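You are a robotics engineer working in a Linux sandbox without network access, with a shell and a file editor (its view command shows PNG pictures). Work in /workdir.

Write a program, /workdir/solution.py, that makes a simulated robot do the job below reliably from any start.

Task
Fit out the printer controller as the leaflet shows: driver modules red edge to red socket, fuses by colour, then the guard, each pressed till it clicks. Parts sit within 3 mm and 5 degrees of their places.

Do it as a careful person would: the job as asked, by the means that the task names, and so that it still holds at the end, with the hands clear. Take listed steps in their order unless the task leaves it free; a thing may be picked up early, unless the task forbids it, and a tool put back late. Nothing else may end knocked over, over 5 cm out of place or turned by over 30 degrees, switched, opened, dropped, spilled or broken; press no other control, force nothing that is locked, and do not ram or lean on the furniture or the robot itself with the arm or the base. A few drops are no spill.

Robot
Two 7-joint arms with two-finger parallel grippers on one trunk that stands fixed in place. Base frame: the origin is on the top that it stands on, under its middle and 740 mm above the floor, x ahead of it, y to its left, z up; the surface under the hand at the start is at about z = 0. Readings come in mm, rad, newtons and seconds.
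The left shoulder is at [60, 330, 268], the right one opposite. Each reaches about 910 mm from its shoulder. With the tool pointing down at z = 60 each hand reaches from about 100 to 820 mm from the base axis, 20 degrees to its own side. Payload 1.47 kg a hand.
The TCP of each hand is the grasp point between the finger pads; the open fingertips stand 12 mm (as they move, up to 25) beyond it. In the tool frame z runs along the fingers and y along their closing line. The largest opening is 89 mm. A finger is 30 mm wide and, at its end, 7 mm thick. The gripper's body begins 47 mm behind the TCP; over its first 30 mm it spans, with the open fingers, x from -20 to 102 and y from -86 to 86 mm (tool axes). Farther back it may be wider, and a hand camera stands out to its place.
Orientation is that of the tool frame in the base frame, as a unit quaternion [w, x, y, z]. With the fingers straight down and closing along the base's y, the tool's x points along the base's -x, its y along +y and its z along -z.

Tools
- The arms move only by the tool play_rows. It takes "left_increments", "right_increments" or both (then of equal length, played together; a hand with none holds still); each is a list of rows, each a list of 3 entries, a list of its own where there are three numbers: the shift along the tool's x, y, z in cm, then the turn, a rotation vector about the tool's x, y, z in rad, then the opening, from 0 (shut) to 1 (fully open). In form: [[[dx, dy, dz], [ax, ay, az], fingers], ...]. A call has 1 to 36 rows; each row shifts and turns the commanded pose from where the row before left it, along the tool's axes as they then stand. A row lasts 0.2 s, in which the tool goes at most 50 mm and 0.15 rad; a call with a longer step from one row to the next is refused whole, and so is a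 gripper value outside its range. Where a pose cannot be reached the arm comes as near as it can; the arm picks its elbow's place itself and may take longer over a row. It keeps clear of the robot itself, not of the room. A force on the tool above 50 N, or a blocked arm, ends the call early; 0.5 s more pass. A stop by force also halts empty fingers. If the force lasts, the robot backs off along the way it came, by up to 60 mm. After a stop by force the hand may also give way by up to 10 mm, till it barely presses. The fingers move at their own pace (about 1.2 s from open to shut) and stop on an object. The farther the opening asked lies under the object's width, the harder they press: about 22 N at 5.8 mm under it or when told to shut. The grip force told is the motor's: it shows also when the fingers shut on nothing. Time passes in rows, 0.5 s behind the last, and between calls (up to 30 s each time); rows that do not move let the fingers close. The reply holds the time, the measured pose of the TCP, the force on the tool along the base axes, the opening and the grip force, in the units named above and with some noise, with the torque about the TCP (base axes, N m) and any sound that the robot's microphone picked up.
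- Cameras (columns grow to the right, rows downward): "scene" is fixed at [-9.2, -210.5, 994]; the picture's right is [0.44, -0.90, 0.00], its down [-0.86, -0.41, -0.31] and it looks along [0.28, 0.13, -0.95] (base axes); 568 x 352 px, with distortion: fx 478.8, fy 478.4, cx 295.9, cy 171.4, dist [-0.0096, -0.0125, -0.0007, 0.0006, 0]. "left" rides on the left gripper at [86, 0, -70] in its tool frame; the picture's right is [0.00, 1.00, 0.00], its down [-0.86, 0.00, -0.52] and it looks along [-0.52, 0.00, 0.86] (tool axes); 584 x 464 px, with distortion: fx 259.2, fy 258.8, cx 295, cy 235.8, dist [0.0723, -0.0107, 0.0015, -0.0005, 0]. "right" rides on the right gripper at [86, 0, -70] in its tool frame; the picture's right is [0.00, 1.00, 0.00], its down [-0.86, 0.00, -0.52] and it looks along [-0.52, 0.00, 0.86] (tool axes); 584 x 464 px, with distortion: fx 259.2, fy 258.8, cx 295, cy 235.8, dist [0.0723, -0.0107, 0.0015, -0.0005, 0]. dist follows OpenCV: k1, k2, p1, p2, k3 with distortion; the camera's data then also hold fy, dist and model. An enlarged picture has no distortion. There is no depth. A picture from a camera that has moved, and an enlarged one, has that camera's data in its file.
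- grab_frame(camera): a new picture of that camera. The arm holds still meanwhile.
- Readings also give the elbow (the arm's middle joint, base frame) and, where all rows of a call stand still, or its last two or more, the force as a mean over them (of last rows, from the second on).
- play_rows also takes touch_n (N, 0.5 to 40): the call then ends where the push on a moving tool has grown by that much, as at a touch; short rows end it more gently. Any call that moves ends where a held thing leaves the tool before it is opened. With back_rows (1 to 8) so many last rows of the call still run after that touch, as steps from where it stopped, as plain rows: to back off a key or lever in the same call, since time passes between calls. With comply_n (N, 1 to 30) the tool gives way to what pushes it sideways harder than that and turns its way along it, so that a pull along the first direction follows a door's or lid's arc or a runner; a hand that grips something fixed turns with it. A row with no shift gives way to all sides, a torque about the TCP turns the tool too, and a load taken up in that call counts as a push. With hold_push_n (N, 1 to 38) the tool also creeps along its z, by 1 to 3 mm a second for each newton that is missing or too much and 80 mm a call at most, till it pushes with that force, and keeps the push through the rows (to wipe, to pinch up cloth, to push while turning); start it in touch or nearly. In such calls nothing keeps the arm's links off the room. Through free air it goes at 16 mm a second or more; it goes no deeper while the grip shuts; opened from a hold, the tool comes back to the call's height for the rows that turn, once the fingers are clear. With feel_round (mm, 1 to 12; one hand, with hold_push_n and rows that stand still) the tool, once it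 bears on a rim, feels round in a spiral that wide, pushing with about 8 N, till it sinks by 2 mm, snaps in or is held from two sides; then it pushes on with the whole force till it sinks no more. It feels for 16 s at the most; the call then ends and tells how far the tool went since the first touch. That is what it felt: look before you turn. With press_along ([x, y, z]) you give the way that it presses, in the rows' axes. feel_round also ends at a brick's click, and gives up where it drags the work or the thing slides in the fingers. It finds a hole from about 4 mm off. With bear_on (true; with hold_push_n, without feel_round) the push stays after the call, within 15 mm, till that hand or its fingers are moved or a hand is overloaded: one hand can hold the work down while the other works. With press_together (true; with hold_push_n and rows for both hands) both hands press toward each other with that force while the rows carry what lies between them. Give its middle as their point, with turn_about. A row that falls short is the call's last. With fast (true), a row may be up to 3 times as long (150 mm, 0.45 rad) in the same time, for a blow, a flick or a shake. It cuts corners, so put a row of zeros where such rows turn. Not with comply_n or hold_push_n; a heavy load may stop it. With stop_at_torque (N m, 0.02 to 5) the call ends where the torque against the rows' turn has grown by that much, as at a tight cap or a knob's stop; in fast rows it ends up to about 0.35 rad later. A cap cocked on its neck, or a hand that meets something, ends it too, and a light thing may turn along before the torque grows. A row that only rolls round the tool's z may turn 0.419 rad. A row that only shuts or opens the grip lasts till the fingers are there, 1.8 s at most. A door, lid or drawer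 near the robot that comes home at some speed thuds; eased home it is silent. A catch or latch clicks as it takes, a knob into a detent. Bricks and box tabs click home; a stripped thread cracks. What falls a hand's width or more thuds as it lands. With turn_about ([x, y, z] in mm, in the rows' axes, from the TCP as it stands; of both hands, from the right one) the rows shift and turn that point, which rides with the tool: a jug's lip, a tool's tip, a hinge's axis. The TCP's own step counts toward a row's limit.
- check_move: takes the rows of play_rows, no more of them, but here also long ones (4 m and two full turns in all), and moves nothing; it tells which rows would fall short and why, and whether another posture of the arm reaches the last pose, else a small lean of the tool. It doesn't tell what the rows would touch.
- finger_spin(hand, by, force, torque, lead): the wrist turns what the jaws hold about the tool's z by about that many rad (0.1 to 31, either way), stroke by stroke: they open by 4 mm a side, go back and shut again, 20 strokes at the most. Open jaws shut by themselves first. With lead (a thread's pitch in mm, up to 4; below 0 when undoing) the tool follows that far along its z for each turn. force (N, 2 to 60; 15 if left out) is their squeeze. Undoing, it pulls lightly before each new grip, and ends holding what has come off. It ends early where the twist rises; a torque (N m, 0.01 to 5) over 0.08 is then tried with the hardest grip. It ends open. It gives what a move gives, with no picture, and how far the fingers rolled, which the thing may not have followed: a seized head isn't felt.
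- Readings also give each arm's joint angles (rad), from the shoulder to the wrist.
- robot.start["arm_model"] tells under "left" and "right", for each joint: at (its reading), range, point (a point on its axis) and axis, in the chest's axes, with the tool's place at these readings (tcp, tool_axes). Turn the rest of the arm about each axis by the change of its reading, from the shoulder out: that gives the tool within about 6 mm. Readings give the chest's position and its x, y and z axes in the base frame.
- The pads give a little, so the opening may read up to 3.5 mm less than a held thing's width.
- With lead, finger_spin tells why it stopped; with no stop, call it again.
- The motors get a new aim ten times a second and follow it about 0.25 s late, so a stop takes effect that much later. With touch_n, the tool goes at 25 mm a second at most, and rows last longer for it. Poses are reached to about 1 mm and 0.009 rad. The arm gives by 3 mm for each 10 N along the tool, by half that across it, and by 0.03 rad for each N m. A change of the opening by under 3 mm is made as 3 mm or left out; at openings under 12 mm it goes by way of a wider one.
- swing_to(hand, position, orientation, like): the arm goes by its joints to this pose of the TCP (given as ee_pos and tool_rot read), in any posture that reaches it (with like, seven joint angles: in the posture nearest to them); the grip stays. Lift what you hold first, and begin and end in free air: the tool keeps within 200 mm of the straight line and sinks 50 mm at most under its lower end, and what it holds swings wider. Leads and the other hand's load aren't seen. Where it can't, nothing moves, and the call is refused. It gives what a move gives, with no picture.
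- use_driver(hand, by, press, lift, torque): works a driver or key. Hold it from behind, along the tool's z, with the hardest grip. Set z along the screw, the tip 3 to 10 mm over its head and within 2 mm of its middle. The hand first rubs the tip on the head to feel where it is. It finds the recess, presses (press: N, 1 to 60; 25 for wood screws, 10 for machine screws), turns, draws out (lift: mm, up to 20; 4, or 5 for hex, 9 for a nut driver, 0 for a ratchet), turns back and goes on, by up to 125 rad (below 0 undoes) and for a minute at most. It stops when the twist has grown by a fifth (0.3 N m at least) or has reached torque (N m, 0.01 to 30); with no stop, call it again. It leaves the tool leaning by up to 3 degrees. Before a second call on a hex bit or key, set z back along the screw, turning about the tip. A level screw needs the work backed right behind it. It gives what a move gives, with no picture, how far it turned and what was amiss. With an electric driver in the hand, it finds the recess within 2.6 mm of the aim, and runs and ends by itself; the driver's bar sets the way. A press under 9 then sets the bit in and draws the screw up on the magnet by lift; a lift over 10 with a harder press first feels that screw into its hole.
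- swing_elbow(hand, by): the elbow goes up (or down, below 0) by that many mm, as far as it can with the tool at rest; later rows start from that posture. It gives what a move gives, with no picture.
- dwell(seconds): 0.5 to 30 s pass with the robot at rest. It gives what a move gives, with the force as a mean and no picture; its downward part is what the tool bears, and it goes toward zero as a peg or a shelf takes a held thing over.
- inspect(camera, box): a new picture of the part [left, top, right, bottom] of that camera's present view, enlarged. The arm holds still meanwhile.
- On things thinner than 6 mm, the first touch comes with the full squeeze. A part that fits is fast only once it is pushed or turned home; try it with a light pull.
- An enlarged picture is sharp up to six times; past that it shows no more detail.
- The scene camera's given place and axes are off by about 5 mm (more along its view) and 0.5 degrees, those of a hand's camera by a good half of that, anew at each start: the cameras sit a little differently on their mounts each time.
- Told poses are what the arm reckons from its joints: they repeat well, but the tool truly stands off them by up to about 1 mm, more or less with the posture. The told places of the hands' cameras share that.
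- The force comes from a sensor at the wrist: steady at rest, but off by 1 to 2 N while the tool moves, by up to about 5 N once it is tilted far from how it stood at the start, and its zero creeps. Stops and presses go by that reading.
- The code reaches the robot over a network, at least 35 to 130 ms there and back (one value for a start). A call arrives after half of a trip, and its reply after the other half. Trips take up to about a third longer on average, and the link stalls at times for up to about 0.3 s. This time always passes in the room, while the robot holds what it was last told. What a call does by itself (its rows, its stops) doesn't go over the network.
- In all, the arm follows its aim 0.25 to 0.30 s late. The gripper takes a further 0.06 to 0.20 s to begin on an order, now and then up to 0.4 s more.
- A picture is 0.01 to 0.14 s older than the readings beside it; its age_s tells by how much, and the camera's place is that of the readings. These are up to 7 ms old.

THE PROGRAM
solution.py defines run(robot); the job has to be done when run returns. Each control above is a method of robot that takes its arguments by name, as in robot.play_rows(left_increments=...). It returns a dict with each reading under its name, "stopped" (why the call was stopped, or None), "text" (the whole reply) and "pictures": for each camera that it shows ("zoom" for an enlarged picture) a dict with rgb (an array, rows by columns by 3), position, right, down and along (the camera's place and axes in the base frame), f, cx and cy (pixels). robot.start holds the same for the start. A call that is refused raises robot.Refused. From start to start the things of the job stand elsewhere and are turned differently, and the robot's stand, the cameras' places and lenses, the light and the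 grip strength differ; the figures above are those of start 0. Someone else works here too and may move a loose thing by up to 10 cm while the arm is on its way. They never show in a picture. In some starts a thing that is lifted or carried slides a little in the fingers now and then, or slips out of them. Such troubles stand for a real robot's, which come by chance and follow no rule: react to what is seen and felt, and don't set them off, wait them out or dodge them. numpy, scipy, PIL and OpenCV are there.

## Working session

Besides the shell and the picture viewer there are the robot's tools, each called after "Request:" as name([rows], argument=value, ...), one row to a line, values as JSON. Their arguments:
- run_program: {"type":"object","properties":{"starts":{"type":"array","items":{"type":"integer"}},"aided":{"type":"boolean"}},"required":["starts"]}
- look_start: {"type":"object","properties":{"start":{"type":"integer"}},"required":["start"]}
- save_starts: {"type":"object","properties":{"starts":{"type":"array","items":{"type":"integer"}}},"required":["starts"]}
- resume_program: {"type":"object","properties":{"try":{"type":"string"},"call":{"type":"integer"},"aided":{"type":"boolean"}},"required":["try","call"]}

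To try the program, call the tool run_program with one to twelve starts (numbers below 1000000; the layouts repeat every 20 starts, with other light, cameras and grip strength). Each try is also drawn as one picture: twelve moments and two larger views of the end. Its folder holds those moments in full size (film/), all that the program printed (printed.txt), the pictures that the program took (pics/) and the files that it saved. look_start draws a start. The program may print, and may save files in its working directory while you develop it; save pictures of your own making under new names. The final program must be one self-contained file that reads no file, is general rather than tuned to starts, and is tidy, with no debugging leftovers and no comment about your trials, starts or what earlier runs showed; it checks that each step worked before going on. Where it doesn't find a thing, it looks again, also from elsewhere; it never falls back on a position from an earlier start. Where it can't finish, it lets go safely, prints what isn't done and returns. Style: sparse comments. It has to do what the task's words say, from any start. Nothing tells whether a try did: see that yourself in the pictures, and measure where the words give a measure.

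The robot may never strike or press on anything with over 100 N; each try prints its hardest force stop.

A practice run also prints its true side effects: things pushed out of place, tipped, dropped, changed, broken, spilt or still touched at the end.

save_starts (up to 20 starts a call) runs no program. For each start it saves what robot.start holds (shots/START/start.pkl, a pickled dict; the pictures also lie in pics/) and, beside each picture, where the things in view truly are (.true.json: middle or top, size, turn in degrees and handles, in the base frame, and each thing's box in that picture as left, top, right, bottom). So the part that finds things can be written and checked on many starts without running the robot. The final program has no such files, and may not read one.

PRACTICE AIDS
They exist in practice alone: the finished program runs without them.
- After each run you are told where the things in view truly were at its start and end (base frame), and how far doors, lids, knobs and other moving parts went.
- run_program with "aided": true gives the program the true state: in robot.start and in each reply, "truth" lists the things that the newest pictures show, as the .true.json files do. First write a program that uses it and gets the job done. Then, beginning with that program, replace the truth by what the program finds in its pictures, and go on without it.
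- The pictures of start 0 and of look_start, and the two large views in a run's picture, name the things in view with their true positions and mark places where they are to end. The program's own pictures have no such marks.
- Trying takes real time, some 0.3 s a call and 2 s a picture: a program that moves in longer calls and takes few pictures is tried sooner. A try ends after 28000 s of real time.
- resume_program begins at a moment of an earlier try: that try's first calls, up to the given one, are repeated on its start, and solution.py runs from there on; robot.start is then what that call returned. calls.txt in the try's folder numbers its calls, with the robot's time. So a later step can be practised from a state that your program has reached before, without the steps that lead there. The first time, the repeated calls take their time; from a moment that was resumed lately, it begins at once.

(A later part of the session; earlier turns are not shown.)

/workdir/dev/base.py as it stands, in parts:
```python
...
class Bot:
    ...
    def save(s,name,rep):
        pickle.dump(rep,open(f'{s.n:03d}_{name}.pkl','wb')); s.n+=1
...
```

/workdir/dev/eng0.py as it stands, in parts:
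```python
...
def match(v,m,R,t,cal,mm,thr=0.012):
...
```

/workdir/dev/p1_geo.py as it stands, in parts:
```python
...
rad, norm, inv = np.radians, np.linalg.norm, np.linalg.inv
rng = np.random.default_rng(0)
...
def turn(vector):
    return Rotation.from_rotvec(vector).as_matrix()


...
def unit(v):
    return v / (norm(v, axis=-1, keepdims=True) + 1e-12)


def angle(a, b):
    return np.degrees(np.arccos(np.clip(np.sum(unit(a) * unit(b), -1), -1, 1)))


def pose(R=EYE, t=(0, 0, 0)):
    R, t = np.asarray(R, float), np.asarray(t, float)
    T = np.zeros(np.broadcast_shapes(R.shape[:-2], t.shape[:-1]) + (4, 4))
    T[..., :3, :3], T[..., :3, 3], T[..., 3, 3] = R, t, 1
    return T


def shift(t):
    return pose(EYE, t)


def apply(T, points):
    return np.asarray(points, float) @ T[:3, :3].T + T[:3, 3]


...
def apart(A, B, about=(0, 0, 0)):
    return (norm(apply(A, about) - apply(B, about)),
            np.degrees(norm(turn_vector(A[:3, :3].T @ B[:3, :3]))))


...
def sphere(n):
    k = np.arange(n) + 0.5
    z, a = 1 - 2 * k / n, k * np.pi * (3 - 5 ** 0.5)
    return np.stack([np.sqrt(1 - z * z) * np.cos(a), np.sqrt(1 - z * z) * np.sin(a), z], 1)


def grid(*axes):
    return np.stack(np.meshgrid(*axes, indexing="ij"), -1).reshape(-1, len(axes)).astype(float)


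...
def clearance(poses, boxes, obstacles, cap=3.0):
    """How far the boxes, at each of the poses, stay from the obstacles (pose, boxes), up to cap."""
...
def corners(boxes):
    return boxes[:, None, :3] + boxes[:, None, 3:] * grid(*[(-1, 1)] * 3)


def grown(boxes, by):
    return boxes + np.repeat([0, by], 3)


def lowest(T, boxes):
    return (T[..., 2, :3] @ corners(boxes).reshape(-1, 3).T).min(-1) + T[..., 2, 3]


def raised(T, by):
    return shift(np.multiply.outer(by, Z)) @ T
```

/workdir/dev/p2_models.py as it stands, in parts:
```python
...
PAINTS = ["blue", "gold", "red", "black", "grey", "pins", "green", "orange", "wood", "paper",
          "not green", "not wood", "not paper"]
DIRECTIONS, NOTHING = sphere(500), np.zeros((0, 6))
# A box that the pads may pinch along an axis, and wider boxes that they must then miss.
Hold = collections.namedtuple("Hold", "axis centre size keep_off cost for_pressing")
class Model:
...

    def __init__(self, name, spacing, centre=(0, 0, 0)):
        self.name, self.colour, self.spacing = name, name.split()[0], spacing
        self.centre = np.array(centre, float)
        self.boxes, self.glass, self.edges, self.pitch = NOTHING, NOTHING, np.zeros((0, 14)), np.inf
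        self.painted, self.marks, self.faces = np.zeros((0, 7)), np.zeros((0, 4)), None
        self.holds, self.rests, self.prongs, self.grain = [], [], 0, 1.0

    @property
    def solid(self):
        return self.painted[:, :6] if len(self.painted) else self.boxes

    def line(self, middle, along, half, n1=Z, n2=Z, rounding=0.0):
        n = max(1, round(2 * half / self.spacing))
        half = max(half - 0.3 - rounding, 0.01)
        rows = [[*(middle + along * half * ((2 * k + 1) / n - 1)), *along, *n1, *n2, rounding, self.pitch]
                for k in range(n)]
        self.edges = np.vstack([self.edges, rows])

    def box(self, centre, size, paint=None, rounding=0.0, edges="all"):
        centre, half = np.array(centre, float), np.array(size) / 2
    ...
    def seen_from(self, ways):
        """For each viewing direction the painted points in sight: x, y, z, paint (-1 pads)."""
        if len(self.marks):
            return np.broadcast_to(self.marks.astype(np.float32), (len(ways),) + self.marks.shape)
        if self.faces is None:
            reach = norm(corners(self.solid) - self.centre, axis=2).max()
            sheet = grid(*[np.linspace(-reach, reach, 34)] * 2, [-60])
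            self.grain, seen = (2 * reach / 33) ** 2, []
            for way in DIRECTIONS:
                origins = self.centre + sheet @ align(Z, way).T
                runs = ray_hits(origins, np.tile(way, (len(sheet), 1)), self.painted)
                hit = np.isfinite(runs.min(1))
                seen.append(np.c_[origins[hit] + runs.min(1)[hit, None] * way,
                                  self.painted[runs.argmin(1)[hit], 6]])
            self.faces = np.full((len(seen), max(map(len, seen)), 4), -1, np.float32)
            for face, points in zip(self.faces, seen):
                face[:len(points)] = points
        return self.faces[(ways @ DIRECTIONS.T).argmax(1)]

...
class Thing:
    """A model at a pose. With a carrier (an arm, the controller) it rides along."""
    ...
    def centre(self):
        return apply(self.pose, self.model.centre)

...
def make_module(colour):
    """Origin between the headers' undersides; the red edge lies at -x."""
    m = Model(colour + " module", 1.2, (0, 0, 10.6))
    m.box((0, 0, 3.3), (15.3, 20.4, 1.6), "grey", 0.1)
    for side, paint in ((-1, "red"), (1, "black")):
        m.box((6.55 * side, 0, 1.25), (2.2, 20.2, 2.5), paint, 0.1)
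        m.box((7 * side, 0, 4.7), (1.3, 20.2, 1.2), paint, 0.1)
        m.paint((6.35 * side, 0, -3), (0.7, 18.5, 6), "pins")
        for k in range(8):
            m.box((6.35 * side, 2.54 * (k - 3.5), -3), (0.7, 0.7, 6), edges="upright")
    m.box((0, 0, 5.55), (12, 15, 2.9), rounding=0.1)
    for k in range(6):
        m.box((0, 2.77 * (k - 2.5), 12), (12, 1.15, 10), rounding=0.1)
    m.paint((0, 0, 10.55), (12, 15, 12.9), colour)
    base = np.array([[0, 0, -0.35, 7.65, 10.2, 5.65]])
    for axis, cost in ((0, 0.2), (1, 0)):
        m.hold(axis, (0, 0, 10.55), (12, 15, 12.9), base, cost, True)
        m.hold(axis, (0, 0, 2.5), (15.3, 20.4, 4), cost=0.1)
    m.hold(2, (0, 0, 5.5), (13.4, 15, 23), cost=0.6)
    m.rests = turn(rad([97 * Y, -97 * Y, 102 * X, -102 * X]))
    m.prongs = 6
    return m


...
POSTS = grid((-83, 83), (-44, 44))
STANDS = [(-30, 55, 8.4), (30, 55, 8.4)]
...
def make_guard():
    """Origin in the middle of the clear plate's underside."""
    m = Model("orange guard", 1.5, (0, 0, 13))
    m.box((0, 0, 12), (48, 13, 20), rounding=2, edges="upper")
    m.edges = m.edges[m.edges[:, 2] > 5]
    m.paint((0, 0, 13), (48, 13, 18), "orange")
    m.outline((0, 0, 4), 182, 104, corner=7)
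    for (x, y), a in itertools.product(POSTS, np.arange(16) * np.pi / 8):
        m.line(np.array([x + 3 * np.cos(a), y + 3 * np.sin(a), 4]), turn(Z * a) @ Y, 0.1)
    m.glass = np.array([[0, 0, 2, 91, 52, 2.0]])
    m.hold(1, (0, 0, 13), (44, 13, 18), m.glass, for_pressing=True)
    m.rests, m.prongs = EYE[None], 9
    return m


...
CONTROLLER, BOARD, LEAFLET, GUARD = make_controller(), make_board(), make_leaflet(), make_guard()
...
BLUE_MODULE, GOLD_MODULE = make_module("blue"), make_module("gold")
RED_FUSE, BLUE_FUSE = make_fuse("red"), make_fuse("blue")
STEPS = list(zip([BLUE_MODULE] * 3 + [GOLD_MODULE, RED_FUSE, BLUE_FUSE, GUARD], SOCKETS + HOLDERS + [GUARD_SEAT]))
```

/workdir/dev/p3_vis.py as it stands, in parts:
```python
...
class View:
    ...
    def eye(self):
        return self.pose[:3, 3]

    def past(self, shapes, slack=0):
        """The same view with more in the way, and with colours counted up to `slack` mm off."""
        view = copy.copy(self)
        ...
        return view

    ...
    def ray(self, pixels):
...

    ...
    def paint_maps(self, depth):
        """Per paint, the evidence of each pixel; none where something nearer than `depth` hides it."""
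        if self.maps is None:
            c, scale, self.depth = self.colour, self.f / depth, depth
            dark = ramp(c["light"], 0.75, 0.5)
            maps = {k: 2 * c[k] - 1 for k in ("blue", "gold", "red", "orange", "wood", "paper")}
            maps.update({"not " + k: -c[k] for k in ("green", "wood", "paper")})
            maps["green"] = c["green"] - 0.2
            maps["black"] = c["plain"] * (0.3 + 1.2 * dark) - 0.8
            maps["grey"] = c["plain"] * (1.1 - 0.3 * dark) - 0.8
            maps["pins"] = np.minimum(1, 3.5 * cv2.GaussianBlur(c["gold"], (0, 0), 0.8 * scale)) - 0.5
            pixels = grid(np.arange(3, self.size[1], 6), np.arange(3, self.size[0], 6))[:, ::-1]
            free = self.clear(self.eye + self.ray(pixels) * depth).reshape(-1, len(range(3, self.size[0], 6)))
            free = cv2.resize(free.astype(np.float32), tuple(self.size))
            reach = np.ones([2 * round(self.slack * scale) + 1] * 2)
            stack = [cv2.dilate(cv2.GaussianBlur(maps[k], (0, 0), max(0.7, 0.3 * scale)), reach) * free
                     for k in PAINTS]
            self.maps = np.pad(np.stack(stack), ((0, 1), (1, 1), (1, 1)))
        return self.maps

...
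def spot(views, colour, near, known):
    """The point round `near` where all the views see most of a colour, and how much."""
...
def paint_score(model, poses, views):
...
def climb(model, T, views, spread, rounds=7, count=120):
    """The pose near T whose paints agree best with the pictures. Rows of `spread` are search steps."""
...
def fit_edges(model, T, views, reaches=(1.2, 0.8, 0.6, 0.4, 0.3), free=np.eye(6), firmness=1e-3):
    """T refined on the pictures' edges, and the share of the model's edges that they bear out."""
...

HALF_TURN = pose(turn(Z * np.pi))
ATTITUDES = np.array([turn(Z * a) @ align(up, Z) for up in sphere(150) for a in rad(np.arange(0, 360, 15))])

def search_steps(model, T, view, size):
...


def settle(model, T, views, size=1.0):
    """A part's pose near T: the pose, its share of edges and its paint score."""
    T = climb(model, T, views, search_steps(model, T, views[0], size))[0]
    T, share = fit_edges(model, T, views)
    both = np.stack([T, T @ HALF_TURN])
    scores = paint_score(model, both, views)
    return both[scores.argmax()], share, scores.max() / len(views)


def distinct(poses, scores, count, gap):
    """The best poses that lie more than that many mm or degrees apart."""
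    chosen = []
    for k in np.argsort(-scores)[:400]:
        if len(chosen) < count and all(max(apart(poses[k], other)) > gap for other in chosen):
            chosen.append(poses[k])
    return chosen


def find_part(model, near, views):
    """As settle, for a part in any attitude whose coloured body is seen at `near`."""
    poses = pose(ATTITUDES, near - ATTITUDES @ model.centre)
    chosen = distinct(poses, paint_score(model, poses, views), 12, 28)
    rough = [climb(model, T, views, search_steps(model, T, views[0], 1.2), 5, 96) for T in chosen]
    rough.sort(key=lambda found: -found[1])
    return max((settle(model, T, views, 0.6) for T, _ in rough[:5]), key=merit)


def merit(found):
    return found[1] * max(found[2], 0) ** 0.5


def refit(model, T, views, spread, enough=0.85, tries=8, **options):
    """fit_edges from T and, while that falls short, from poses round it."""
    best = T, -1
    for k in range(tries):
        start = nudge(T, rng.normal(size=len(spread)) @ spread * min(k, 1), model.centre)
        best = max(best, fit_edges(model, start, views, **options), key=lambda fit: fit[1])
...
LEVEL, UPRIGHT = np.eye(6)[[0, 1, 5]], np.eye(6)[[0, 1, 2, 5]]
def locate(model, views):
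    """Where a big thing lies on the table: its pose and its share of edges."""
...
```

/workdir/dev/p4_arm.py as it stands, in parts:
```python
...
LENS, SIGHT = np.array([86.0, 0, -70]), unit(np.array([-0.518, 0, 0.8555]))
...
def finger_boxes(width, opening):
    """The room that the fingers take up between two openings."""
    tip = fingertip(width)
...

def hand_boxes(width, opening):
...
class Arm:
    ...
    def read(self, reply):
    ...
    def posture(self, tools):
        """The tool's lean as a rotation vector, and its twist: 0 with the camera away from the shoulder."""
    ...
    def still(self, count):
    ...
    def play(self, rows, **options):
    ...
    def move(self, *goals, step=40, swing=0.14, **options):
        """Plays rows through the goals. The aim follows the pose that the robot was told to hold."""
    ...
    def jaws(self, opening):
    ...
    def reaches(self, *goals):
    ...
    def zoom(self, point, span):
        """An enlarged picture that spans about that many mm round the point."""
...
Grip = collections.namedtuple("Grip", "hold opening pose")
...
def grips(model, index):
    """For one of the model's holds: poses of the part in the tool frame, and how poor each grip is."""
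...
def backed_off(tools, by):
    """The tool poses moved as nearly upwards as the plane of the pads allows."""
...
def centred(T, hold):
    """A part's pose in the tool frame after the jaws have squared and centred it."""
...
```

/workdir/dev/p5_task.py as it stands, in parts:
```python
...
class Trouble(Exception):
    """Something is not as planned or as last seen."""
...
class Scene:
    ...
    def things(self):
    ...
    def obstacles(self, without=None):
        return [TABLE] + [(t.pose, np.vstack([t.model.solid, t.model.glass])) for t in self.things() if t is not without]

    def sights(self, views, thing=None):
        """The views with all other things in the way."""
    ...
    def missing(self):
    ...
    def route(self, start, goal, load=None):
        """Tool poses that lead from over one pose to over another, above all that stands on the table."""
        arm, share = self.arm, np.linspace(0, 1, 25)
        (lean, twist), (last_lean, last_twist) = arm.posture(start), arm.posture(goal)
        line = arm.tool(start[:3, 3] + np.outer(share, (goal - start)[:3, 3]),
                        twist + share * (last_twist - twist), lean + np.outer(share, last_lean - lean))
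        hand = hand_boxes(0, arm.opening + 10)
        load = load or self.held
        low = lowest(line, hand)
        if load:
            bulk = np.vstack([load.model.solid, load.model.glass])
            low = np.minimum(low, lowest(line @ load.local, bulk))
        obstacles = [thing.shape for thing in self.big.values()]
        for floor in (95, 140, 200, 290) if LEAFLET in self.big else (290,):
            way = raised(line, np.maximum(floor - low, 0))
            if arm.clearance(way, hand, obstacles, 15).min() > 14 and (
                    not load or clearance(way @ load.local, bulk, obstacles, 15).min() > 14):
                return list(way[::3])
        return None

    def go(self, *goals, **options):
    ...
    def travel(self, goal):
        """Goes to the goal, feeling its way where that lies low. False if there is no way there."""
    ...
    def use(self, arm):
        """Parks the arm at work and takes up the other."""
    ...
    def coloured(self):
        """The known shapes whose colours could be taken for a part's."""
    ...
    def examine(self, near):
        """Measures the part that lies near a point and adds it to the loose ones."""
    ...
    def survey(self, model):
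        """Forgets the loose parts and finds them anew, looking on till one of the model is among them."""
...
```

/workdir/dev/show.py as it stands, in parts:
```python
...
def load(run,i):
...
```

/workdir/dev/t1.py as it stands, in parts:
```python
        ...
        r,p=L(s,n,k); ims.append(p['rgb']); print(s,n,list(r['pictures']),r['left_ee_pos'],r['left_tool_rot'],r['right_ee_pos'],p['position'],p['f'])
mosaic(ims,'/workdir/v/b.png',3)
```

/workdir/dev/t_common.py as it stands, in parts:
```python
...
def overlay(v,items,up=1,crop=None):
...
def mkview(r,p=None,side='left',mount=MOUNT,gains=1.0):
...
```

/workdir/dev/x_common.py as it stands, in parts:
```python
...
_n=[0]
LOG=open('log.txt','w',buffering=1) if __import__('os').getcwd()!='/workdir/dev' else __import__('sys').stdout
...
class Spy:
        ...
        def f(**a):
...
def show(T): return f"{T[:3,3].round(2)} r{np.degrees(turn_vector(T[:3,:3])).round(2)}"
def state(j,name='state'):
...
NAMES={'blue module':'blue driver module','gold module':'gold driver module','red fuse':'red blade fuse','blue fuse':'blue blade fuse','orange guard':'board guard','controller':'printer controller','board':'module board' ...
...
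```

```bash
cd /workdir; python3 dev/show.py 013_start21 4 9 10 11 12 22 23 24 25 26 27 28 0; python3 -c "
from PIL import Image
i=Image.open('/workdir/v/a.png'); i.resize((i.width*3//4,i.height*3//4),Image.LANCZOS).save('/workdir/v/a.png')"
```

```text
(no output)
```

View /workdir/v/a.png

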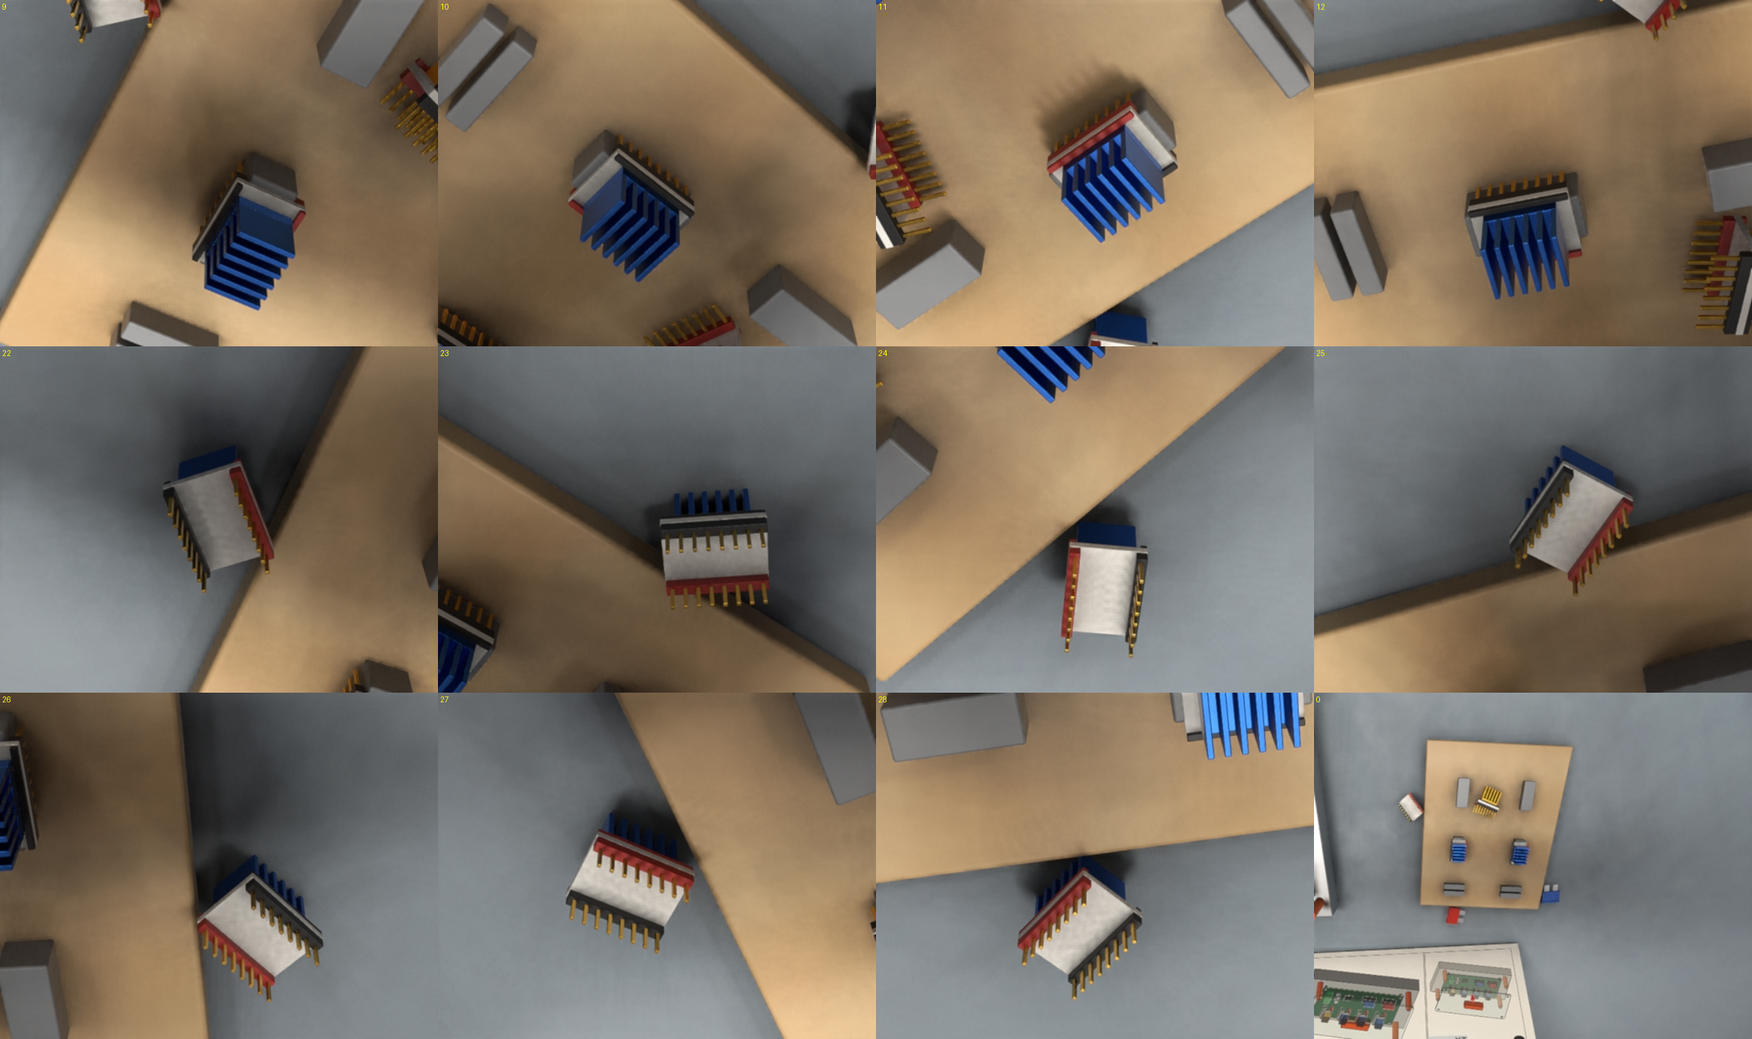

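```bash
cd /workdir; ls -l --time-style=full-iso runs/013_start0 runs/013_start21 | awk '{print $7,$9}' | sed -n '1,4p;20,34p;62,75p'; head -5 runs/013_start0/calls.txt; cut -c1-200 runs/013_start0/log.txt | grep find
```

```text
 
 
13:34:13.959195156 000_zoom.pkl
13:34:14.678948211 001_zoom.pkl
13:36:02.404774832 017_zoom.pkl
13:36:09.650691125 018_zoom.pkl
13:36:14.924617257 019_zoom.pkl
00:00:00.000000000 calls.txt
13:36:26.539488813 film
00:00:00.000000000 film.png
13:36:15.439488345 log.txt
13:36:14.914310600 pics
13:36:15.443488345 printed.txt
13:34:03.957911822 solution.py
13:36:15.443053018 state.pkl
 
 
 
13:34:14.684206954 000_zoom.pkl
13:37:59.606880932 028_zoom.pkl
13:38:10.994838807 029_zoom.pkl
13:38:16.782223706 030_zoom.pkl
13:38:22.636584024 031_zoom.pkl
13:38:33.708588073 032_zoom.pkl
13:38:41.789284053 033_zoom.pkl
13:38:53.630773242 034_zoom.pkl
00:00:00.000000000 calls.txt
13:39:10.575495732 film
00:00:00.000000000 film.png
13:38:55.163495081 log.txt
13:38:53.618628204 pics
13:38:55.168898203 printed.txt
13:34:04.963438022 solution.py
1 0.1 s check_move
2 6.0 s play_rows
3 6.1 s check_move
4 8.9 s play_rows
5 8.9 s inspect
   find blue module 2 [305.  -8.  16.] 0.53 92 0.7s zoom#8
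   find red fuse 2 [317.  10.  14.] 0.90 185 0.6s zoom#8
   find blue fuse 2 [305.  -8.  16.] 0.37 79 0.6s zoom#8
   find blue module 2 [266.  25.  23.] 0.80 159 0.5s zoom#10
   find gold module 2 [278.  31.  23.] 0.22 -114 0.6s zoom#10
   find blue fuse 2 [266.  25.  23.] 0.38 94 0.4s zoom#10
   find blue module 2 [305. -16.  27.] 0.85 224 0.5s zoom#12
   find blue fuse 2 [305. -16.  27.] 0.38 182 0.4s zoom#12
   find blue module 2 [224. -22.  23.] 0.62 144 0.6s zoom#14
   find gold module 2 [212. -14.  23.] 0.07 -67 0.4s zoom#14
   find blue fuse 2 [224. -22.  23.] 0.31 94 0.4s zoom#14
   find blue module 3 [224. -22.  21.] 0.62 178 0.8s zoom#15
   find gold module 3 [214. -12.  21.] 0.19 -70 0.7s zoom#15
   find blue fuse 3 [224. -22.  21.] 0.31 118 0.7s zoom#15
   find gold module 2 [234.  88.  12.] 0.83 119 0.5s zoom#17
   find blue fuse 2 [344.  43.  24.] 0.86 109 0.5s zoom#19
```

```bash
cd /workdir/dev; python3 - <<'E'
s=open('p3_vis.py').read()
a=s.index('def settle'); b=s.index('def distinct')
s=s[:a]+'''def settle(model, T, views, size=1.0):
    """A part's pose near T: the pose, its share of edges and its paint score."""
    T = climb(model, T, views, search_steps(model, T, views[0], size))[0]
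    T = fit_edges(model, T, views, (1.2, 0.8, 0.6, 0.5))[0]
    share = np.mean([fit_edges(model, T, [view], (0.5, 0.3), firmness=5)[1] for view in views])
    both = np.stack([T, T @ HALF_TURN])
    scores = paint_score(model, both, views)
    return both[scores.argmax()], share, scores.max() / len(views)


'''+s[b:]
a=s.index('def find_part'); b=s.index('def merit')
s=s[:a]+'''def find_part(model, near, views):
    """As settle, for a part in any attitude whose colour is seen at `near`."""
    across, pull = 0.01 * EYE, 0.01 * ATTITUDES @ model.centre
    for view in views:
        way = unit(near - view.eye)
        seen = model.seen_from(way @ ATTITUDES)
        own = seen[..., 3:] == PAINTS.index(model.colour)
        middles = ((seen[..., :3] * own).sum(1) + model.centre) / (own.sum(1) + 1)
        flat = EYE - np.outer(way, way)
        across, pull = across + flat, pull + np.einsum("nij,nj->ni", ATTITUDES, middles) @ flat
    poses = pose(ATTITUDES, near - pull @ inv(across))
    chosen = distinct(poses, paint_score(model, poses, [view.past([], 0.8) for view in views]), 12, 28)
    rough = [climb(model, T, views, search_steps(model, T, views[0], 1.2), 5, 96) for T in chosen]
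    rough.sort(key=lambda found: -found[1])
    return max((settle(model, T, views, 0.6) for T, _ in rough[:5]), key=merit)


'''+s[b:]
open('p3_vis.py','w').write(s)
E
cat >> t_common.py <<'E'
MODELS={m.name:m for m in (CONTROLLER,BOARD,LEAFLET,GUARD,BLUE_MODULE,GOLD_MODULE,RED_FUSE,BLUE_FUSE)}
class Fake:
    def __init__(s,start): s.start=start
def scene_of(run,name='state',cls=None):
    d=glob.glob(f'/workdir/runs/{run}*')[0]; st=pickle.load(open(f'{d}/{name}.pkl','rb'))
    j=(cls or Scene)(Fake(load(run,0)[0])); j.arm=j.left
    for n,T in st['big']: j.big[MODELS[n]]=Thing(MODELS[n],T)
    for a in (j.left,j.right): a.mount,a.gains=st['mounts'][a.side]
    j.found=[Thing(MODELS[n],T) for n,T in st['loose']]
    return j
def rv(j,run,i):
    r,p=load(run,i); a=j.left if r['camera']=='left' else j.right
    return mkview(r,p,a.side,a.mount,a.gains)
def truth_near(run,i,model,T):
    l=corners(model.solid).reshape(-1,3); c=apply(T,(l.min(0)+l.max(0))/2)
    x=min([t for t in load(run,i)[0]['truth'] if 'driver' in t['name'] or 'fuse' in t['name'] or t['name']=='board guard'],key=lambda t:norm(c-t['centre']))
    good=x['name']==NAMES[model.name] and norm((c-x['centre'])-(0,0,.8))<1.8 and abs(angle(T[:3,2],Z)-x['tilt'])<3
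    return good,f"{x['name']} {(c-x['centre']).round().astype(int).tolist()} {angle(T[:3,2],Z):.0f}/{x['tilt']}"
E
cat > t_parts.py <<'E'
from t_common import *
import re
ims=[];lab=[]
for run in sys.argv[1:]:
    j=scene_of(run); groups={}
    for l in open(glob.glob(f'/workdir/runs/{run}*/log.txt')[0]):
        m=re.match(r'\s+find (\w+ \w+) 2 \[(.*)\].*zoom#(\d+)',l)
        if m: groups.setdefault(int(m[3]),np.array(m[2].split(),float))
    for k,near in groups.items():
        views=j.sights([rv(j,run,i) for i in (k-1,k)])
        v=views[0]; near=v.eye+v.ray(v.size/2)*215
        t0=time.time()
        spots={m:spot(views,m.colour,near,j.coloured()) for m in j.missing()}
        finds={m:find_part(m,at,views) for m,(at,a) in spots.items() if a>.04}
        if not finds: print(run,k,'nothing',[round(a,2) for _,a in spots.values()]); continue
        m=max(finds,key=lambda m:merit(finds[m])); T,sh,sc=finds[m]
        good,txt=truth_near(run,k,m,T)
        if not good or sh<.7 or len(sys.argv)<4: print(run,k,'ok ' if good else 'BAD',m.name,f'{sh:.2f} {sc:.0f}',txt,[f'{f[1]:.2f}' for x,f in finds.items() if x is not m],f'{time.time()-t0:.1f}s')
        if not good or sh<.7: ims+=[overlay(v,[(m,T)],2,.25) for v in views]; lab+=[f'{run} {k}']*2
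if ims: mosaic(ims[:16],'/workdir/v/a.png',4,.75,labels=lab)
E
python3 t_parts.py 013_start0 013_start21
cat > t_dbg.py <<'E'
from t_common import *
run='013_start21'; j=scene_of(run); V=[rv(j,run,i).past([j.big[CONTROLLER].shape]) for i in (0,1)]
T,sh=locate(LEAFLET,V); print(show(T),sh,paint_score(LEAFLET,np.stack([T,j.big[LEAFLET].pose]),V),fit_edges(LEAFLET,j.big[LEAFLET].pose,V,reaches=(5,3,2,1.5,1),free=LEVEL)[1])
mosaic([overlay(v,[(LEAFLET,T)]) for v in V]+[(np.clip(v.maps[PAINTS.index('paper')]*127+127,0,255)).astype(np.uint8) for v in V],'/workdir/v/b.png',2)
E
python3 t_dbg.py
```

```text
013_start0 8 ok  red fuse 0.92 179 red blade fuse [0, 1, 0] 87/86 ['0.67', '0.45'] 2.3s
013_start0 10 ok  blue module 0.91 163 blue driver module [0, 0, 1] 97/97 ['0.27', '0.00', '0.34'] 2.4s
013_start0 12 ok  blue module 0.87 226 blue driver module [0, 0, 1] 1/0 ['0.29', '0.36'] 1.7s
013_start0 14 ok  blue module 0.80 143 blue driver module [0, 1, 1] 99/97 ['0.10', '0.21', '0.31'] 2.2s
013_start0 17 ok  gold module 0.90 118 gold driver module [0, 0, 1] 74/74 ['0.00'] 1.2s
013_start0 19 ok  blue fuse 0.86 111 blue blade fuse [0, 0, 1] 0/0 ['0.11'] 1.3s
013_start21 10 ok  blue module 0.76 230 blue driver module [0, 0, 2] 1/0 ['0.31'] 1.3s
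013_start21 14 ok  blue fuse 0.82 215 blue blade fuse [0, 0, 1] 87/86 ['0.20'] 1.3s
013_start21 16 BAD blue module 0.61 217 blue driver module [0, 0, 1] 4/0 ['0.32'] 1.3s
013_start21 19 ok  red fuse 0.85 204 red blade fuse [0, 0, 1] 86/86 [] 0.7s
013_start21 21 ok  gold module 0.86 130 gold driver module [0, 0, 2] 97/97 ['0.00'] 1.3s
013_start21 23 ok  blue module 0.76 45 blue driver module [-1, 0, 0] 179/180 ['0.15', '0.17', '0.19'] 2.5s
013_start21 30 ok  blue module 0.81 58 blue driver module [-1, 0, 1] 180/180 ['0.15', '0.15'] 1.9s
[464.25  86.14   0.  ] r[55.82 36.13 58.73] 0.0 [86.00536346 61.27882004] 0.8714285714285714
```

View /workdir/v/b.png

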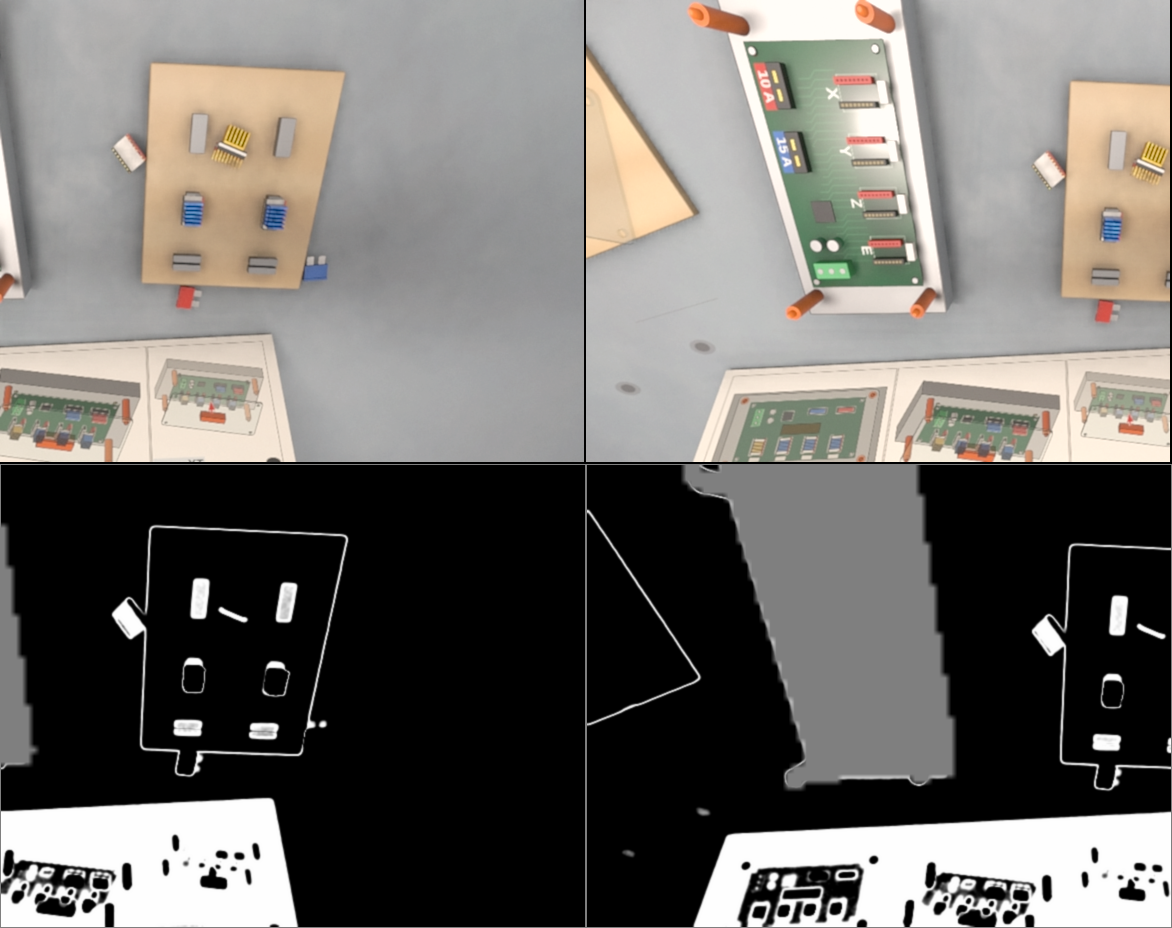

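```bash
cd /workdir/dev; python3 - <<'E'
s=open('p3_vis.py').read()
s=s.replace('"not " + k: -c[k]','"not " + k: -3 * c[k]')
open('p3_vis.py','w').write(s)
s=open('p2_models.py').read()
s=s.replace("            return np.broadcast_to(self.marks.astype(np.float32), (len(ways),) + self.marks.shape)","            return np.where(ways[:, 2, None, None] < -0.2, self.marks, -1).astype(np.float32)")
s=s.replace("self.holds, self.rests, self.prongs, self.grain = [], [], 0, 1.0","self.holds, self.rests, self.prongs, self.grain = [], [], 0, 1.0\n        self.sights, self.turns = [((0, 0, 2), 70)], [np.eye(4), HALF_TURN]")
s=s.replace('''    def line(self, middle''','''    @property
    def bulk(self):
        return np.vstack([self.solid, self.glass])

    def line(self, middle''')
s=s.replace("    m.prongs = 6\n","    m.prongs, m.turns = 6, [np.eye(4)]\n")
s=s.replace("    m.rests, m.prongs = EYE[None], 9\n","    m.rests, m.prongs, m.sights = EYE[None], 9, [((0, 0, 0), 250)] + [((x, y, 0), 50) for x, y in POSTS]\n")
s=s.replace('DIRECTIONS, NOTHING = sphere(500), np.zeros((0, 6))\n','DIRECTIONS, NOTHING, HALF_TURN = sphere(500), np.zeros((0, 6)), pose(turn(Z * np.pi))\n')
open('p2_models.py','w').write(s)
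s=open('p3_vis.py').read()
s=s.replace("HALF_TURN = pose(turn(Z * np.pi))\n","")
open('p3_vis.py','w').write(s)
s=open('p5_task.py').read()
s=s.replace("(t.pose, np.vstack([t.model.solid, t.model.glass]))","(t.pose, t.model.bulk)")
s=s.replace("            bulk = np.vstack([load.model.solid, load.model.glass])\n            low = np.minimum(low, lowest(line @ load.local, bulk))","            low = np.minimum(low, lowest(line @ load.local, load.model.bulk))")
s=s.replace("clearance(way @ load.local, bulk, obstacles","clearance(way @ load.local, load.model.bulk, obstacles")
open('p5_task.py','w').write(s)
E
python3 t_dbg.py
cat > p6_job.py <<'E'
SEAT, STAND, LAY = "seat", "stand", "lay"
SPOTS = grid(np.arange(300, 481, 45), np.arange(150, 421, 45), [0])


class Job(Scene):
    """Takes each part to its seat, by way of the table or a fuse stand where it has to be turned."""

    def places(self, model, seat, aim, without=None):
        """Poses in which a part may be left."""
        if aim == SEAT:
            return self.big[CONTROLLER].pose @ shift(seat) @ np.array(model.turns)
        others = [t.shape for t in self.things() if t is not without]
        if aim == STAND and "fuse" in model.name:
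            poses = np.array([self.big[BOARD].pose @ shift(stand) @ T for stand in STANDS for T in model.turns])
            return poses[clearance(raised(poses, 7), grown(model.solid, 2), others) > -1.6]
        spots = SPOTS * (1, self.arm.sign, 1)
        room = clearance(pose(EYE, spots), np.array([[0, 0, 20, 1, 1, 20.0]]), others, 170)
        middle = spots[(room - 0.3 * norm(spots - spots.mean(0), axis=1) + rng.normal(0, 4, len(spots))).argmax()]
        headings = self.arm.heading(middle) + rad(np.arange(0, 360, 30) if aim == STAND else [80, 100])
        poses = []
        for R in [EYE] if aim == STAND else model.rests:
            for heading in headings:
                T = pose(turn(Z * (heading - np.arctan2(R[1, 2], R[0, 2]))) @ R, middle)
                poses.append(raised(T, -lowest(T, model.solid)))
        return np.array(poses)

    def strain(self, tools, hand, obstacles, steepest):
        """How awkward and tight each tool pose is; inf where it will not do."""
        lean, twist = self.arm.posture(tools)
        lean, twist = np.degrees(norm(lean, axis=-1)), np.degrees(np.abs(twist))
        costs = np.where((lean < steepest) & (twist < 155), 0.2 * (lean / 60) ** 2 + 0.2 * (twist / 155) ** 4, np.inf)
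        for rise, weight in ((0, 0.01), (2.5, 0.2), (10, 0.05), (25, 0.05)):
            ok = np.isfinite(costs)
            gaps = self.arm.clearance(backed_off(tools[ok], rise), hand, obstacles)
            costs[ok] += np.where(gaps > 0.6, weight * (3 - gaps), np.inf)
        return costs

    def options(self, part, seat, aim):
        """Grips by which a loose part can be picked up and left as aimed: cost, grip and place."""
        model, obstacles = part.model, self.obstacles(part)
        places, steepest = self.places(model, seat, aim, part), 6 if aim == SEAT else 62
        for (index, hold), (spare, extra) in itertools.product(enumerate(model.holds), ((9, 0), (4.5, 0.3))):
            if aim == SEAT and not hold.for_pressing or not len(places):
                continue
            poses, costs = grips(model, index)
            width = hold.size[hold.axis]
            hand = hand_boxes(width, width + spare)
            ok = (places[:, 2, :3] @ poses[:, 2, :3].T).min(0) < -np.cos(rad(steepest))
            poses, costs = poses[ok], costs[ok] + extra
            costs = costs + self.strain(part.pose @ inv(poses), hand, obstacles + [(part.pose, hold.keep_off)], 62)
            best = np.argsort(costs + rng.normal(0, 0.05, len(costs)))[:min(150, np.isfinite(costs).sum())]
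            tools = (places[:, None] @ inv(poses[best])).reshape(-1, 4, 4)
            total = costs[best] + self.strain(tools, hand, obstacles, steepest).reshape(len(places), -1)
            for p, g in np.argwhere(np.isfinite(total)):
                yield total[p, g], part, Grip(hold, width + spare, poses[best[g]]), places[p]

    def plan(self, parts, seat, aims):
        """The part and grip that get furthest towards the seat and that the arm can carry out."""
        arm = self.arm
        for aim in aims:
            options = [option for part in parts for option in self.options(part, seat, aim)]
            options.sort(key=lambda option: option[0] + rng.normal(0, self.doubt))
            refused = []
            for cost, part, grip, place in options:
                pick, put = part.pose @ inv(grip.pose), place @ inv(grip.pose)
                if cost > 2.4 and aim is not aims[-1] or len(refused) > 20:
                    break
                if any(max(*apart(pick, a), *apart(put, b)) < 25 for a, b in refused[::-1]):
                    continue
                arm.opening = grip.opening
                there, on = self.route(arm.aim, pick), self.route(pick, put, Thing(part.model, grip.pose))
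                if there and on and arm.reaches(*there, pick, *on, put):
                    return part, grip, aim
                refused.append((pick, put))
        return None

    def pick(self, part, grip):
        arm, model, hold = self.arm, part.model, grip.hold
        arm.opening = grip.opening
        if not self.travel(backed_off(part.pose @ inv(grip.pose), 25)):
            raise Trouble(f"there is no way to the {model.name}")
        views = self.sights([arm.zoom(part.centre, 45 if model is not GUARD else 90)], part)
        part.pose, share = refit(model, part.pose, views, np.eye(6) * (0.7, 0.7, 0.7, 0.01, 0.01, 0.01), 0.7, firmness=5)
        if share < 0.4:
            raise Trouble(f"the {model.name} is no longer where it was")
        goal, width = part.pose @ inv(grip.pose), hold.size[hold.axis]
        gap = clearance(goal[None], finger_boxes(width, grip.opening), self.obstacles(part))[0]
        self.steer(backed_off(goal, 10))
        self.sink(backed_off(arm.aim, -10 - (gap + 1 if gap < 2 else 0)))
        if apart(arm.pose, goal)[0] > 3.2:
            raise Trouble(f"the fingers met something on their way to the {model.name}")
        arm.jaws(width - 10)
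        self.loose.remove(part)
        if not -3.5 < arm.width - width < 1.5:
            arm.jaws(grip.opening)
            raise Trouble(f"the fingers did not close squarely on the {model.name}")
        self.held = Thing(model, arm.pose @ centred(inv(arm.pose) @ part.pose, hold), arm)
        self.grip = grip
        self.go(backed_off(arm.aim, 25), step=5)
        self.go(raised(arm.aim, 20), step=10)
        self.check_held()

    def steer(self, goal):
        """Moves to a near goal and makes up for what the arm falls short of it."""
        self.go(goal, step=4, touch_n=4)
        if apart(self.arm.pose, goal)[0] > 0.6:
            self.go(shift((goal - self.arm.pose)[:3, 3]) @ self.arm.aim, step=4, touch_n=4)

    def sink(self, goal):
        """Moves slowly to the goal or to a touch, and tells whether there was one."""
        self.arm.move(goal, step=1, touch_n=3.5)
        return bool(self.arm.stopped)

    def check_held(self, views=None):
        """Measures anew how the part lies in the fingers."""
        arm, part, hold = self.arm, self.held, self.grip.hold
        if arm.width > hold.size[hold.axis] - 4:
            views = self.sights(views or [arm.zoom(part.centre, 45 if part.model is not GUARD else 250)], part)
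            T, share = refit(part.model, part.pose, views, np.eye(6) * (0.5, 0.5, 0.5, 0.02, 0.02, 0.02), 0.8, firmness=3)
            if share < 0.7:
                slid = [settle(part.model, part.pose, views, size)[:2] for size in (0.7, 1, 1.5, 2)]
                T, share = max([(T, share + 0.05)] + slid, key=lambda fit: fit[1])
            if share > 0.45:
                part.pose = T
                return
        raise Trouble(f"the {part.model.name} does not lie in the fingers as it should")

    def let_go(self):
        arm = self.arm
        arm.jaws(max(self.grip.opening, arm.width + 4))
        self.held = None
        self.go(backed_off(arm.aim, 25), step=5)

    def line_up(self, base, place):
        """Brings the held part just over its place on a big thing, judging both in the same pictures."""
        arm, part, local = self.arm, self.held, inv(base.pose) @ place
        for look in range(5):
            points = [(apply(part.pose, point), span) for point, span in part.model.sights]
            views = [arm.zoom(point - Z * 12 * (look == 0), span) for point, span in points
                     if len(points) == 1 or norm(point - apply(arm.pose, LENS)) < 160]
            self.check_held(views)
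            base.pose, share = refit(base.model, base.pose, self.sights(views, base), np.eye(6) * (0.8, 0.8, 0.3, 0, 0, 0.005),
                                     0.6, reaches=(2, 1.3, 0.8, 0.5, 0.4), free=UPRIGHT, firmness=3)
            if share < 0.4:
                raise Trouble(f"the {base.model.name} is no longer where it was")
            over = raised(base.pose @ local, part.model.prongs + 3)
            miss = (over - part.pose)[:3, 3]
            if look and (norm(miss[:2]) < 0.35 and apart(over, part.pose)[1] < 1 or look == 4):
                return base.pose @ local
            self.go(over @ inv(part.pose) @ arm.aim, step=4, touch_n=4)

    def height_over(self, place):
        return (self.held.pose - place)[2, 3]

    def lay(self, place):
        self.sink(raised(self.arm.aim, -self.height_over(place) + 4) if False else raised(self.arm.aim, -self.height_over(place) - 3))
        if self.height_over(place) > 4:
            raise Trouble(f"the {self.held.model.name} met something as it was set down")
        near = self.held.centre
        self.let_go()
        if not self.examine(near):
            raise Trouble("the part is not where it was set down")

    def stand_fuse(self, place):
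        for offset in (0, 0.7, -0.7, 1.4, -1.4):
            place = self.line_up(self.big[BOARD], place)
            self.go(shift(place[:3, 1] * offset) @ self.arm.aim)
            self.sink(raised(self.arm.aim, -self.height_over(place) - 0.5))
            if self.height_over(place) < 2:
                near = self.held.centre
                self.let_go()
                if not self.examine(near):
                    raise Trouble("the fuse is not in its stand")
                return
            self.go(raised(self.arm.aim, 6), step=3)
        raise Trouble("the fuse does not go into the stand")

    def press_home(self, place):
        arm, part, controller = self.arm, self.held, self.big[CONTROLLER]
        for _ in range(3):
            place, clicks = self.line_up(controller, place), arm.clicks
            self.sink(raised(arm.aim, -self.height_over(place) - 1))
            arm.play(arm.still(10), hold_push_n=20, feel_round=2.5)
            arm.aim = arm.pose
            if arm.clicks > clicks:
                self.let_go()
                self.fitted.append(Thing(part.model, place, controller))
                return
            self.go(raised(arm.aim, part.model.prongs + 6), step=3)
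        raise Trouble(f"the {part.model.name} does not click home")

    def deliver(self, seat, aims):
        """Leaves the held part as far on its way as the grip allows."""
        arm, part = self.arm, self.held
        hand = hand_boxes(arm.width, self.grip.opening)
        for aim in aims:
            places = self.places(part.model, seat, aim)
            tools = places @ inv(part.local)
            costs = self.strain(raised(tools, 1), hand, self.obstacles(), 12 if aim == SEAT else 68)
            for k in np.argsort(costs)[:np.isfinite(costs).sum()]:
                way = self.route(arm.aim, tools[k])
                if way and arm.reaches(*way, tools[k]) and self.travel(raised(tools[k], part.model.prongs + 22)):
                    if aim == SEAT:
                        return self.press_home(places[k])
                    if aim == STAND and "fuse" in part.model.name:
                        return self.stand_fuse(places[k])
                    self.check_held()
                    self.steer(raised(places[k], 6) @ inv(part.local))
                    return self.lay(places[k])
        raise Trouble(f"there is nowhere to put the {part.model.name}")

    def fit(self, model, seat):
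        count, self.doubt = len(self.fitted), 0.01
        for _ in range(8):
            parts = [part for part in self.loose if part.model is model]
            if not parts:
                self.survey(model)
                continue
            plan = self.plan(parts, seat, [SEAT, STAND, LAY])
            if not plan:
                raise Trouble(f"the {model.name} cannot be gripped where it lies")
            part, grip, aim = plan
            self.pick(part, grip)
            self.deliver(seat, [SEAT, STAND, LAY][[SEAT, STAND, LAY].index(aim):])
            if len(self.fitted) > count:
                return


E
cat > x6.py <<'E'
def trace(cls,name,fmt=lambda a,r:''):
    f=getattr(cls,name)
    def g(self,*a,**k):
        import time
        t=time.time(); print(f'> {name} z#{_n[0]}',file=LOG); r=f(self,*a,**k); print(f'< {name} {time.time()-t:.0f}s {fmt(self,a,r)}',file=LOG); return r
    setattr(cls,name,g)
def spy_fn(name,fmt):
    f=globals()[name]
    def g(*a,**k):
        r=f(*a,**k); s=fmt(a,k,r)
        if s: print('   '+s+f' zoom#{_n[0]-1}',file=LOG)
        return r
    globals()[name]=g
spy_fn('find_part',lambda a,k,f:f'find {a[0].name} {len(a[2])} {a[1].round()} {f[1]:.2f} {f[2]:.0f}')
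spy_fn('refit',lambda a,k,f:f'refit {a[0].name} {f[1]:.2f} d={(apply(f[0],a[0].centre)-apply(a[1],a[0].centre)).round(2)} {apart(f[0],a[1])[1]:.1f}deg' if k.get('firmness') else '')
spy_fn('locate',lambda a,k,f:f'locate {a[0].name} {f[1]:.2f} {f[0][:3,3].round()}')
def fplan(j,a,r):
    if not r: return 'NONE'
    part,g,aim=r; l,t=j.arm.posture(part.pose@inv(g.pose))
    s=f'{part.model.name} at {part.centre.round()} tilt {angle(part.pose[:3,2],Z):.0f} -> {aim} axis {g.hold.axis} w {g.hold.size[g.hold.axis]} open {g.opening} lean {np.degrees(norm(l)):.0f} twist {np.degrees(t):.0f} hold at {apply(g.pose,g.hold.centre).round(1)} phi {angle(g.pose[:3,2],-Z):.0f}'
    state(j,f'plan{_n[0]}'); return s
trace(Job,'plan',fplan)
for n in ('survey','pick','deliver','press_home','stand_fuse','lay','calibrate'): trace(Job,n,lambda j,a,r:'')
trace(Job,'line_up',lambda j,a,r:f'miss {(r-j.held.pose)[:3,3].round(2)} {apart(r,j.held.pose)[1]:.1f}deg')
trace(Job,'check_held',lambda j,a,r:f'G {apply(j.held.local,j.grip.hold.centre).round(1)} turned {apart(j.held.local,j.grip.pose)[1]:.1f}')
_go=Job.__init__
E
cat > x7.py <<'E'
def run(robot):
    import time
    r=Spy(robot); j=Job(r); t0=time.time()
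    try:
        for model,seat in STEPS:
            j.use(j.right if model is GUARD else j.left)
            j.fit(model,seat)
    except Trouble as e: print('TROUBLE',e)
    state(j)
    print(f'fitted {len(j.fitted)}; {time.time()-t0:.0f}s real, {j.arm.reply["time"]:.0f}s sim, {_n[0]} pictures')
E
cat > t_plan.py <<'E'
from t_common import *
for run in sys.argv[1:]:
    j=scene_of(run,cls=Job); j.loose=j.found
    for part in j.loose:
        seat=dict(STEPS)[part.model]; line=f'{run} {part.model.name:12s} tilt {angle(part.pose[:3,2],Z):3.0f}'
        for aim in (SEAT,STAND,LAY):
            t0=time.time(); o=sorted(j.options(part,seat,aim),key=lambda o:o[0])
            if o:
                c,_,g,p=o[0]; l,t=j.arm.posture(part.pose@inv(g.pose))
                line+=f' | {aim} {c:.2f} ax{g.hold.axis} w{g.hold.size[g.hold.axis]:.0f}+{g.opening-g.hold.size[g.hold.axis]:.0f} lean {np.degrees(norm(l)):.0f} at {apply(g.pose,g.hold.centre)[[0,2]].round()} {time.time()-t0:.1f}s'
                if aim==SEAT: break
        print(line)
E
python3 t_plan.py 013_start0 013_start21
```

```text
[380.41 -96.87   0.  ] r[ 50.8  -46.36 -75.36] 0.8142857142857143 [72.94774246 51.27881908] 0.8714285714285714
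013_start0 red fuse     tilt  86 | lay 1.09 ax0 w19+9 lean 1 at [ 0. 25.] 1.6s
013_start0 blue module  tilt  98 | stand 1.76 ax1 w15+4 lean 58 at [-9. 27.] 0.5s | lay 0.95 ax1 w20+9 lean 2 at [ 0. 28.] 2.3s
013_start0 blue module  tilt   1 | seat 0.11 ax1 w15+9 lean 1 at [ 0. 21.] 0.5s
013_start0 blue module  tilt  98 | lay 0.22 ax1 w20+9 lean 3 at [ 5. 19.] 3.0s
013_start0 gold module  tilt  74 | stand 1.12 ax1 w20+9 lean 18 at [-5. 27.] 0.8s | lay 0.33 ax1 w20+9 lean 14 at [ 5. 21.] 2.1s
013_start0 blue fuse    tilt   0 | seat 0.07 ax1 w5+9 lean 0 at [ 0. 20.] 0.7s
013_start21 blue module  tilt   0 | seat 0.12 ax1 w15+9 lean 0 at [ 0. 21.] 0.4s
013_start21 blue fuse    tilt  87
013_start21 blue module  tilt   1 | seat 0.12 ax1 w15+9 lean 1 at [ 0. 21.] 0.4s
013_start21 red fuse     tilt  86
013_start21 gold module  tilt  97 | stand 1.32 ax1 w15+9 lean 57 at [-9. 27.] 0.4s | lay 0.83 ax1 w20+9 lean 2 at [-9. 27.] 2.9s
013_start21 blue module  tilt 170 | lay 0.65 ax0 w15+9 lean 11 at [-9. 23.] 2.3s
```

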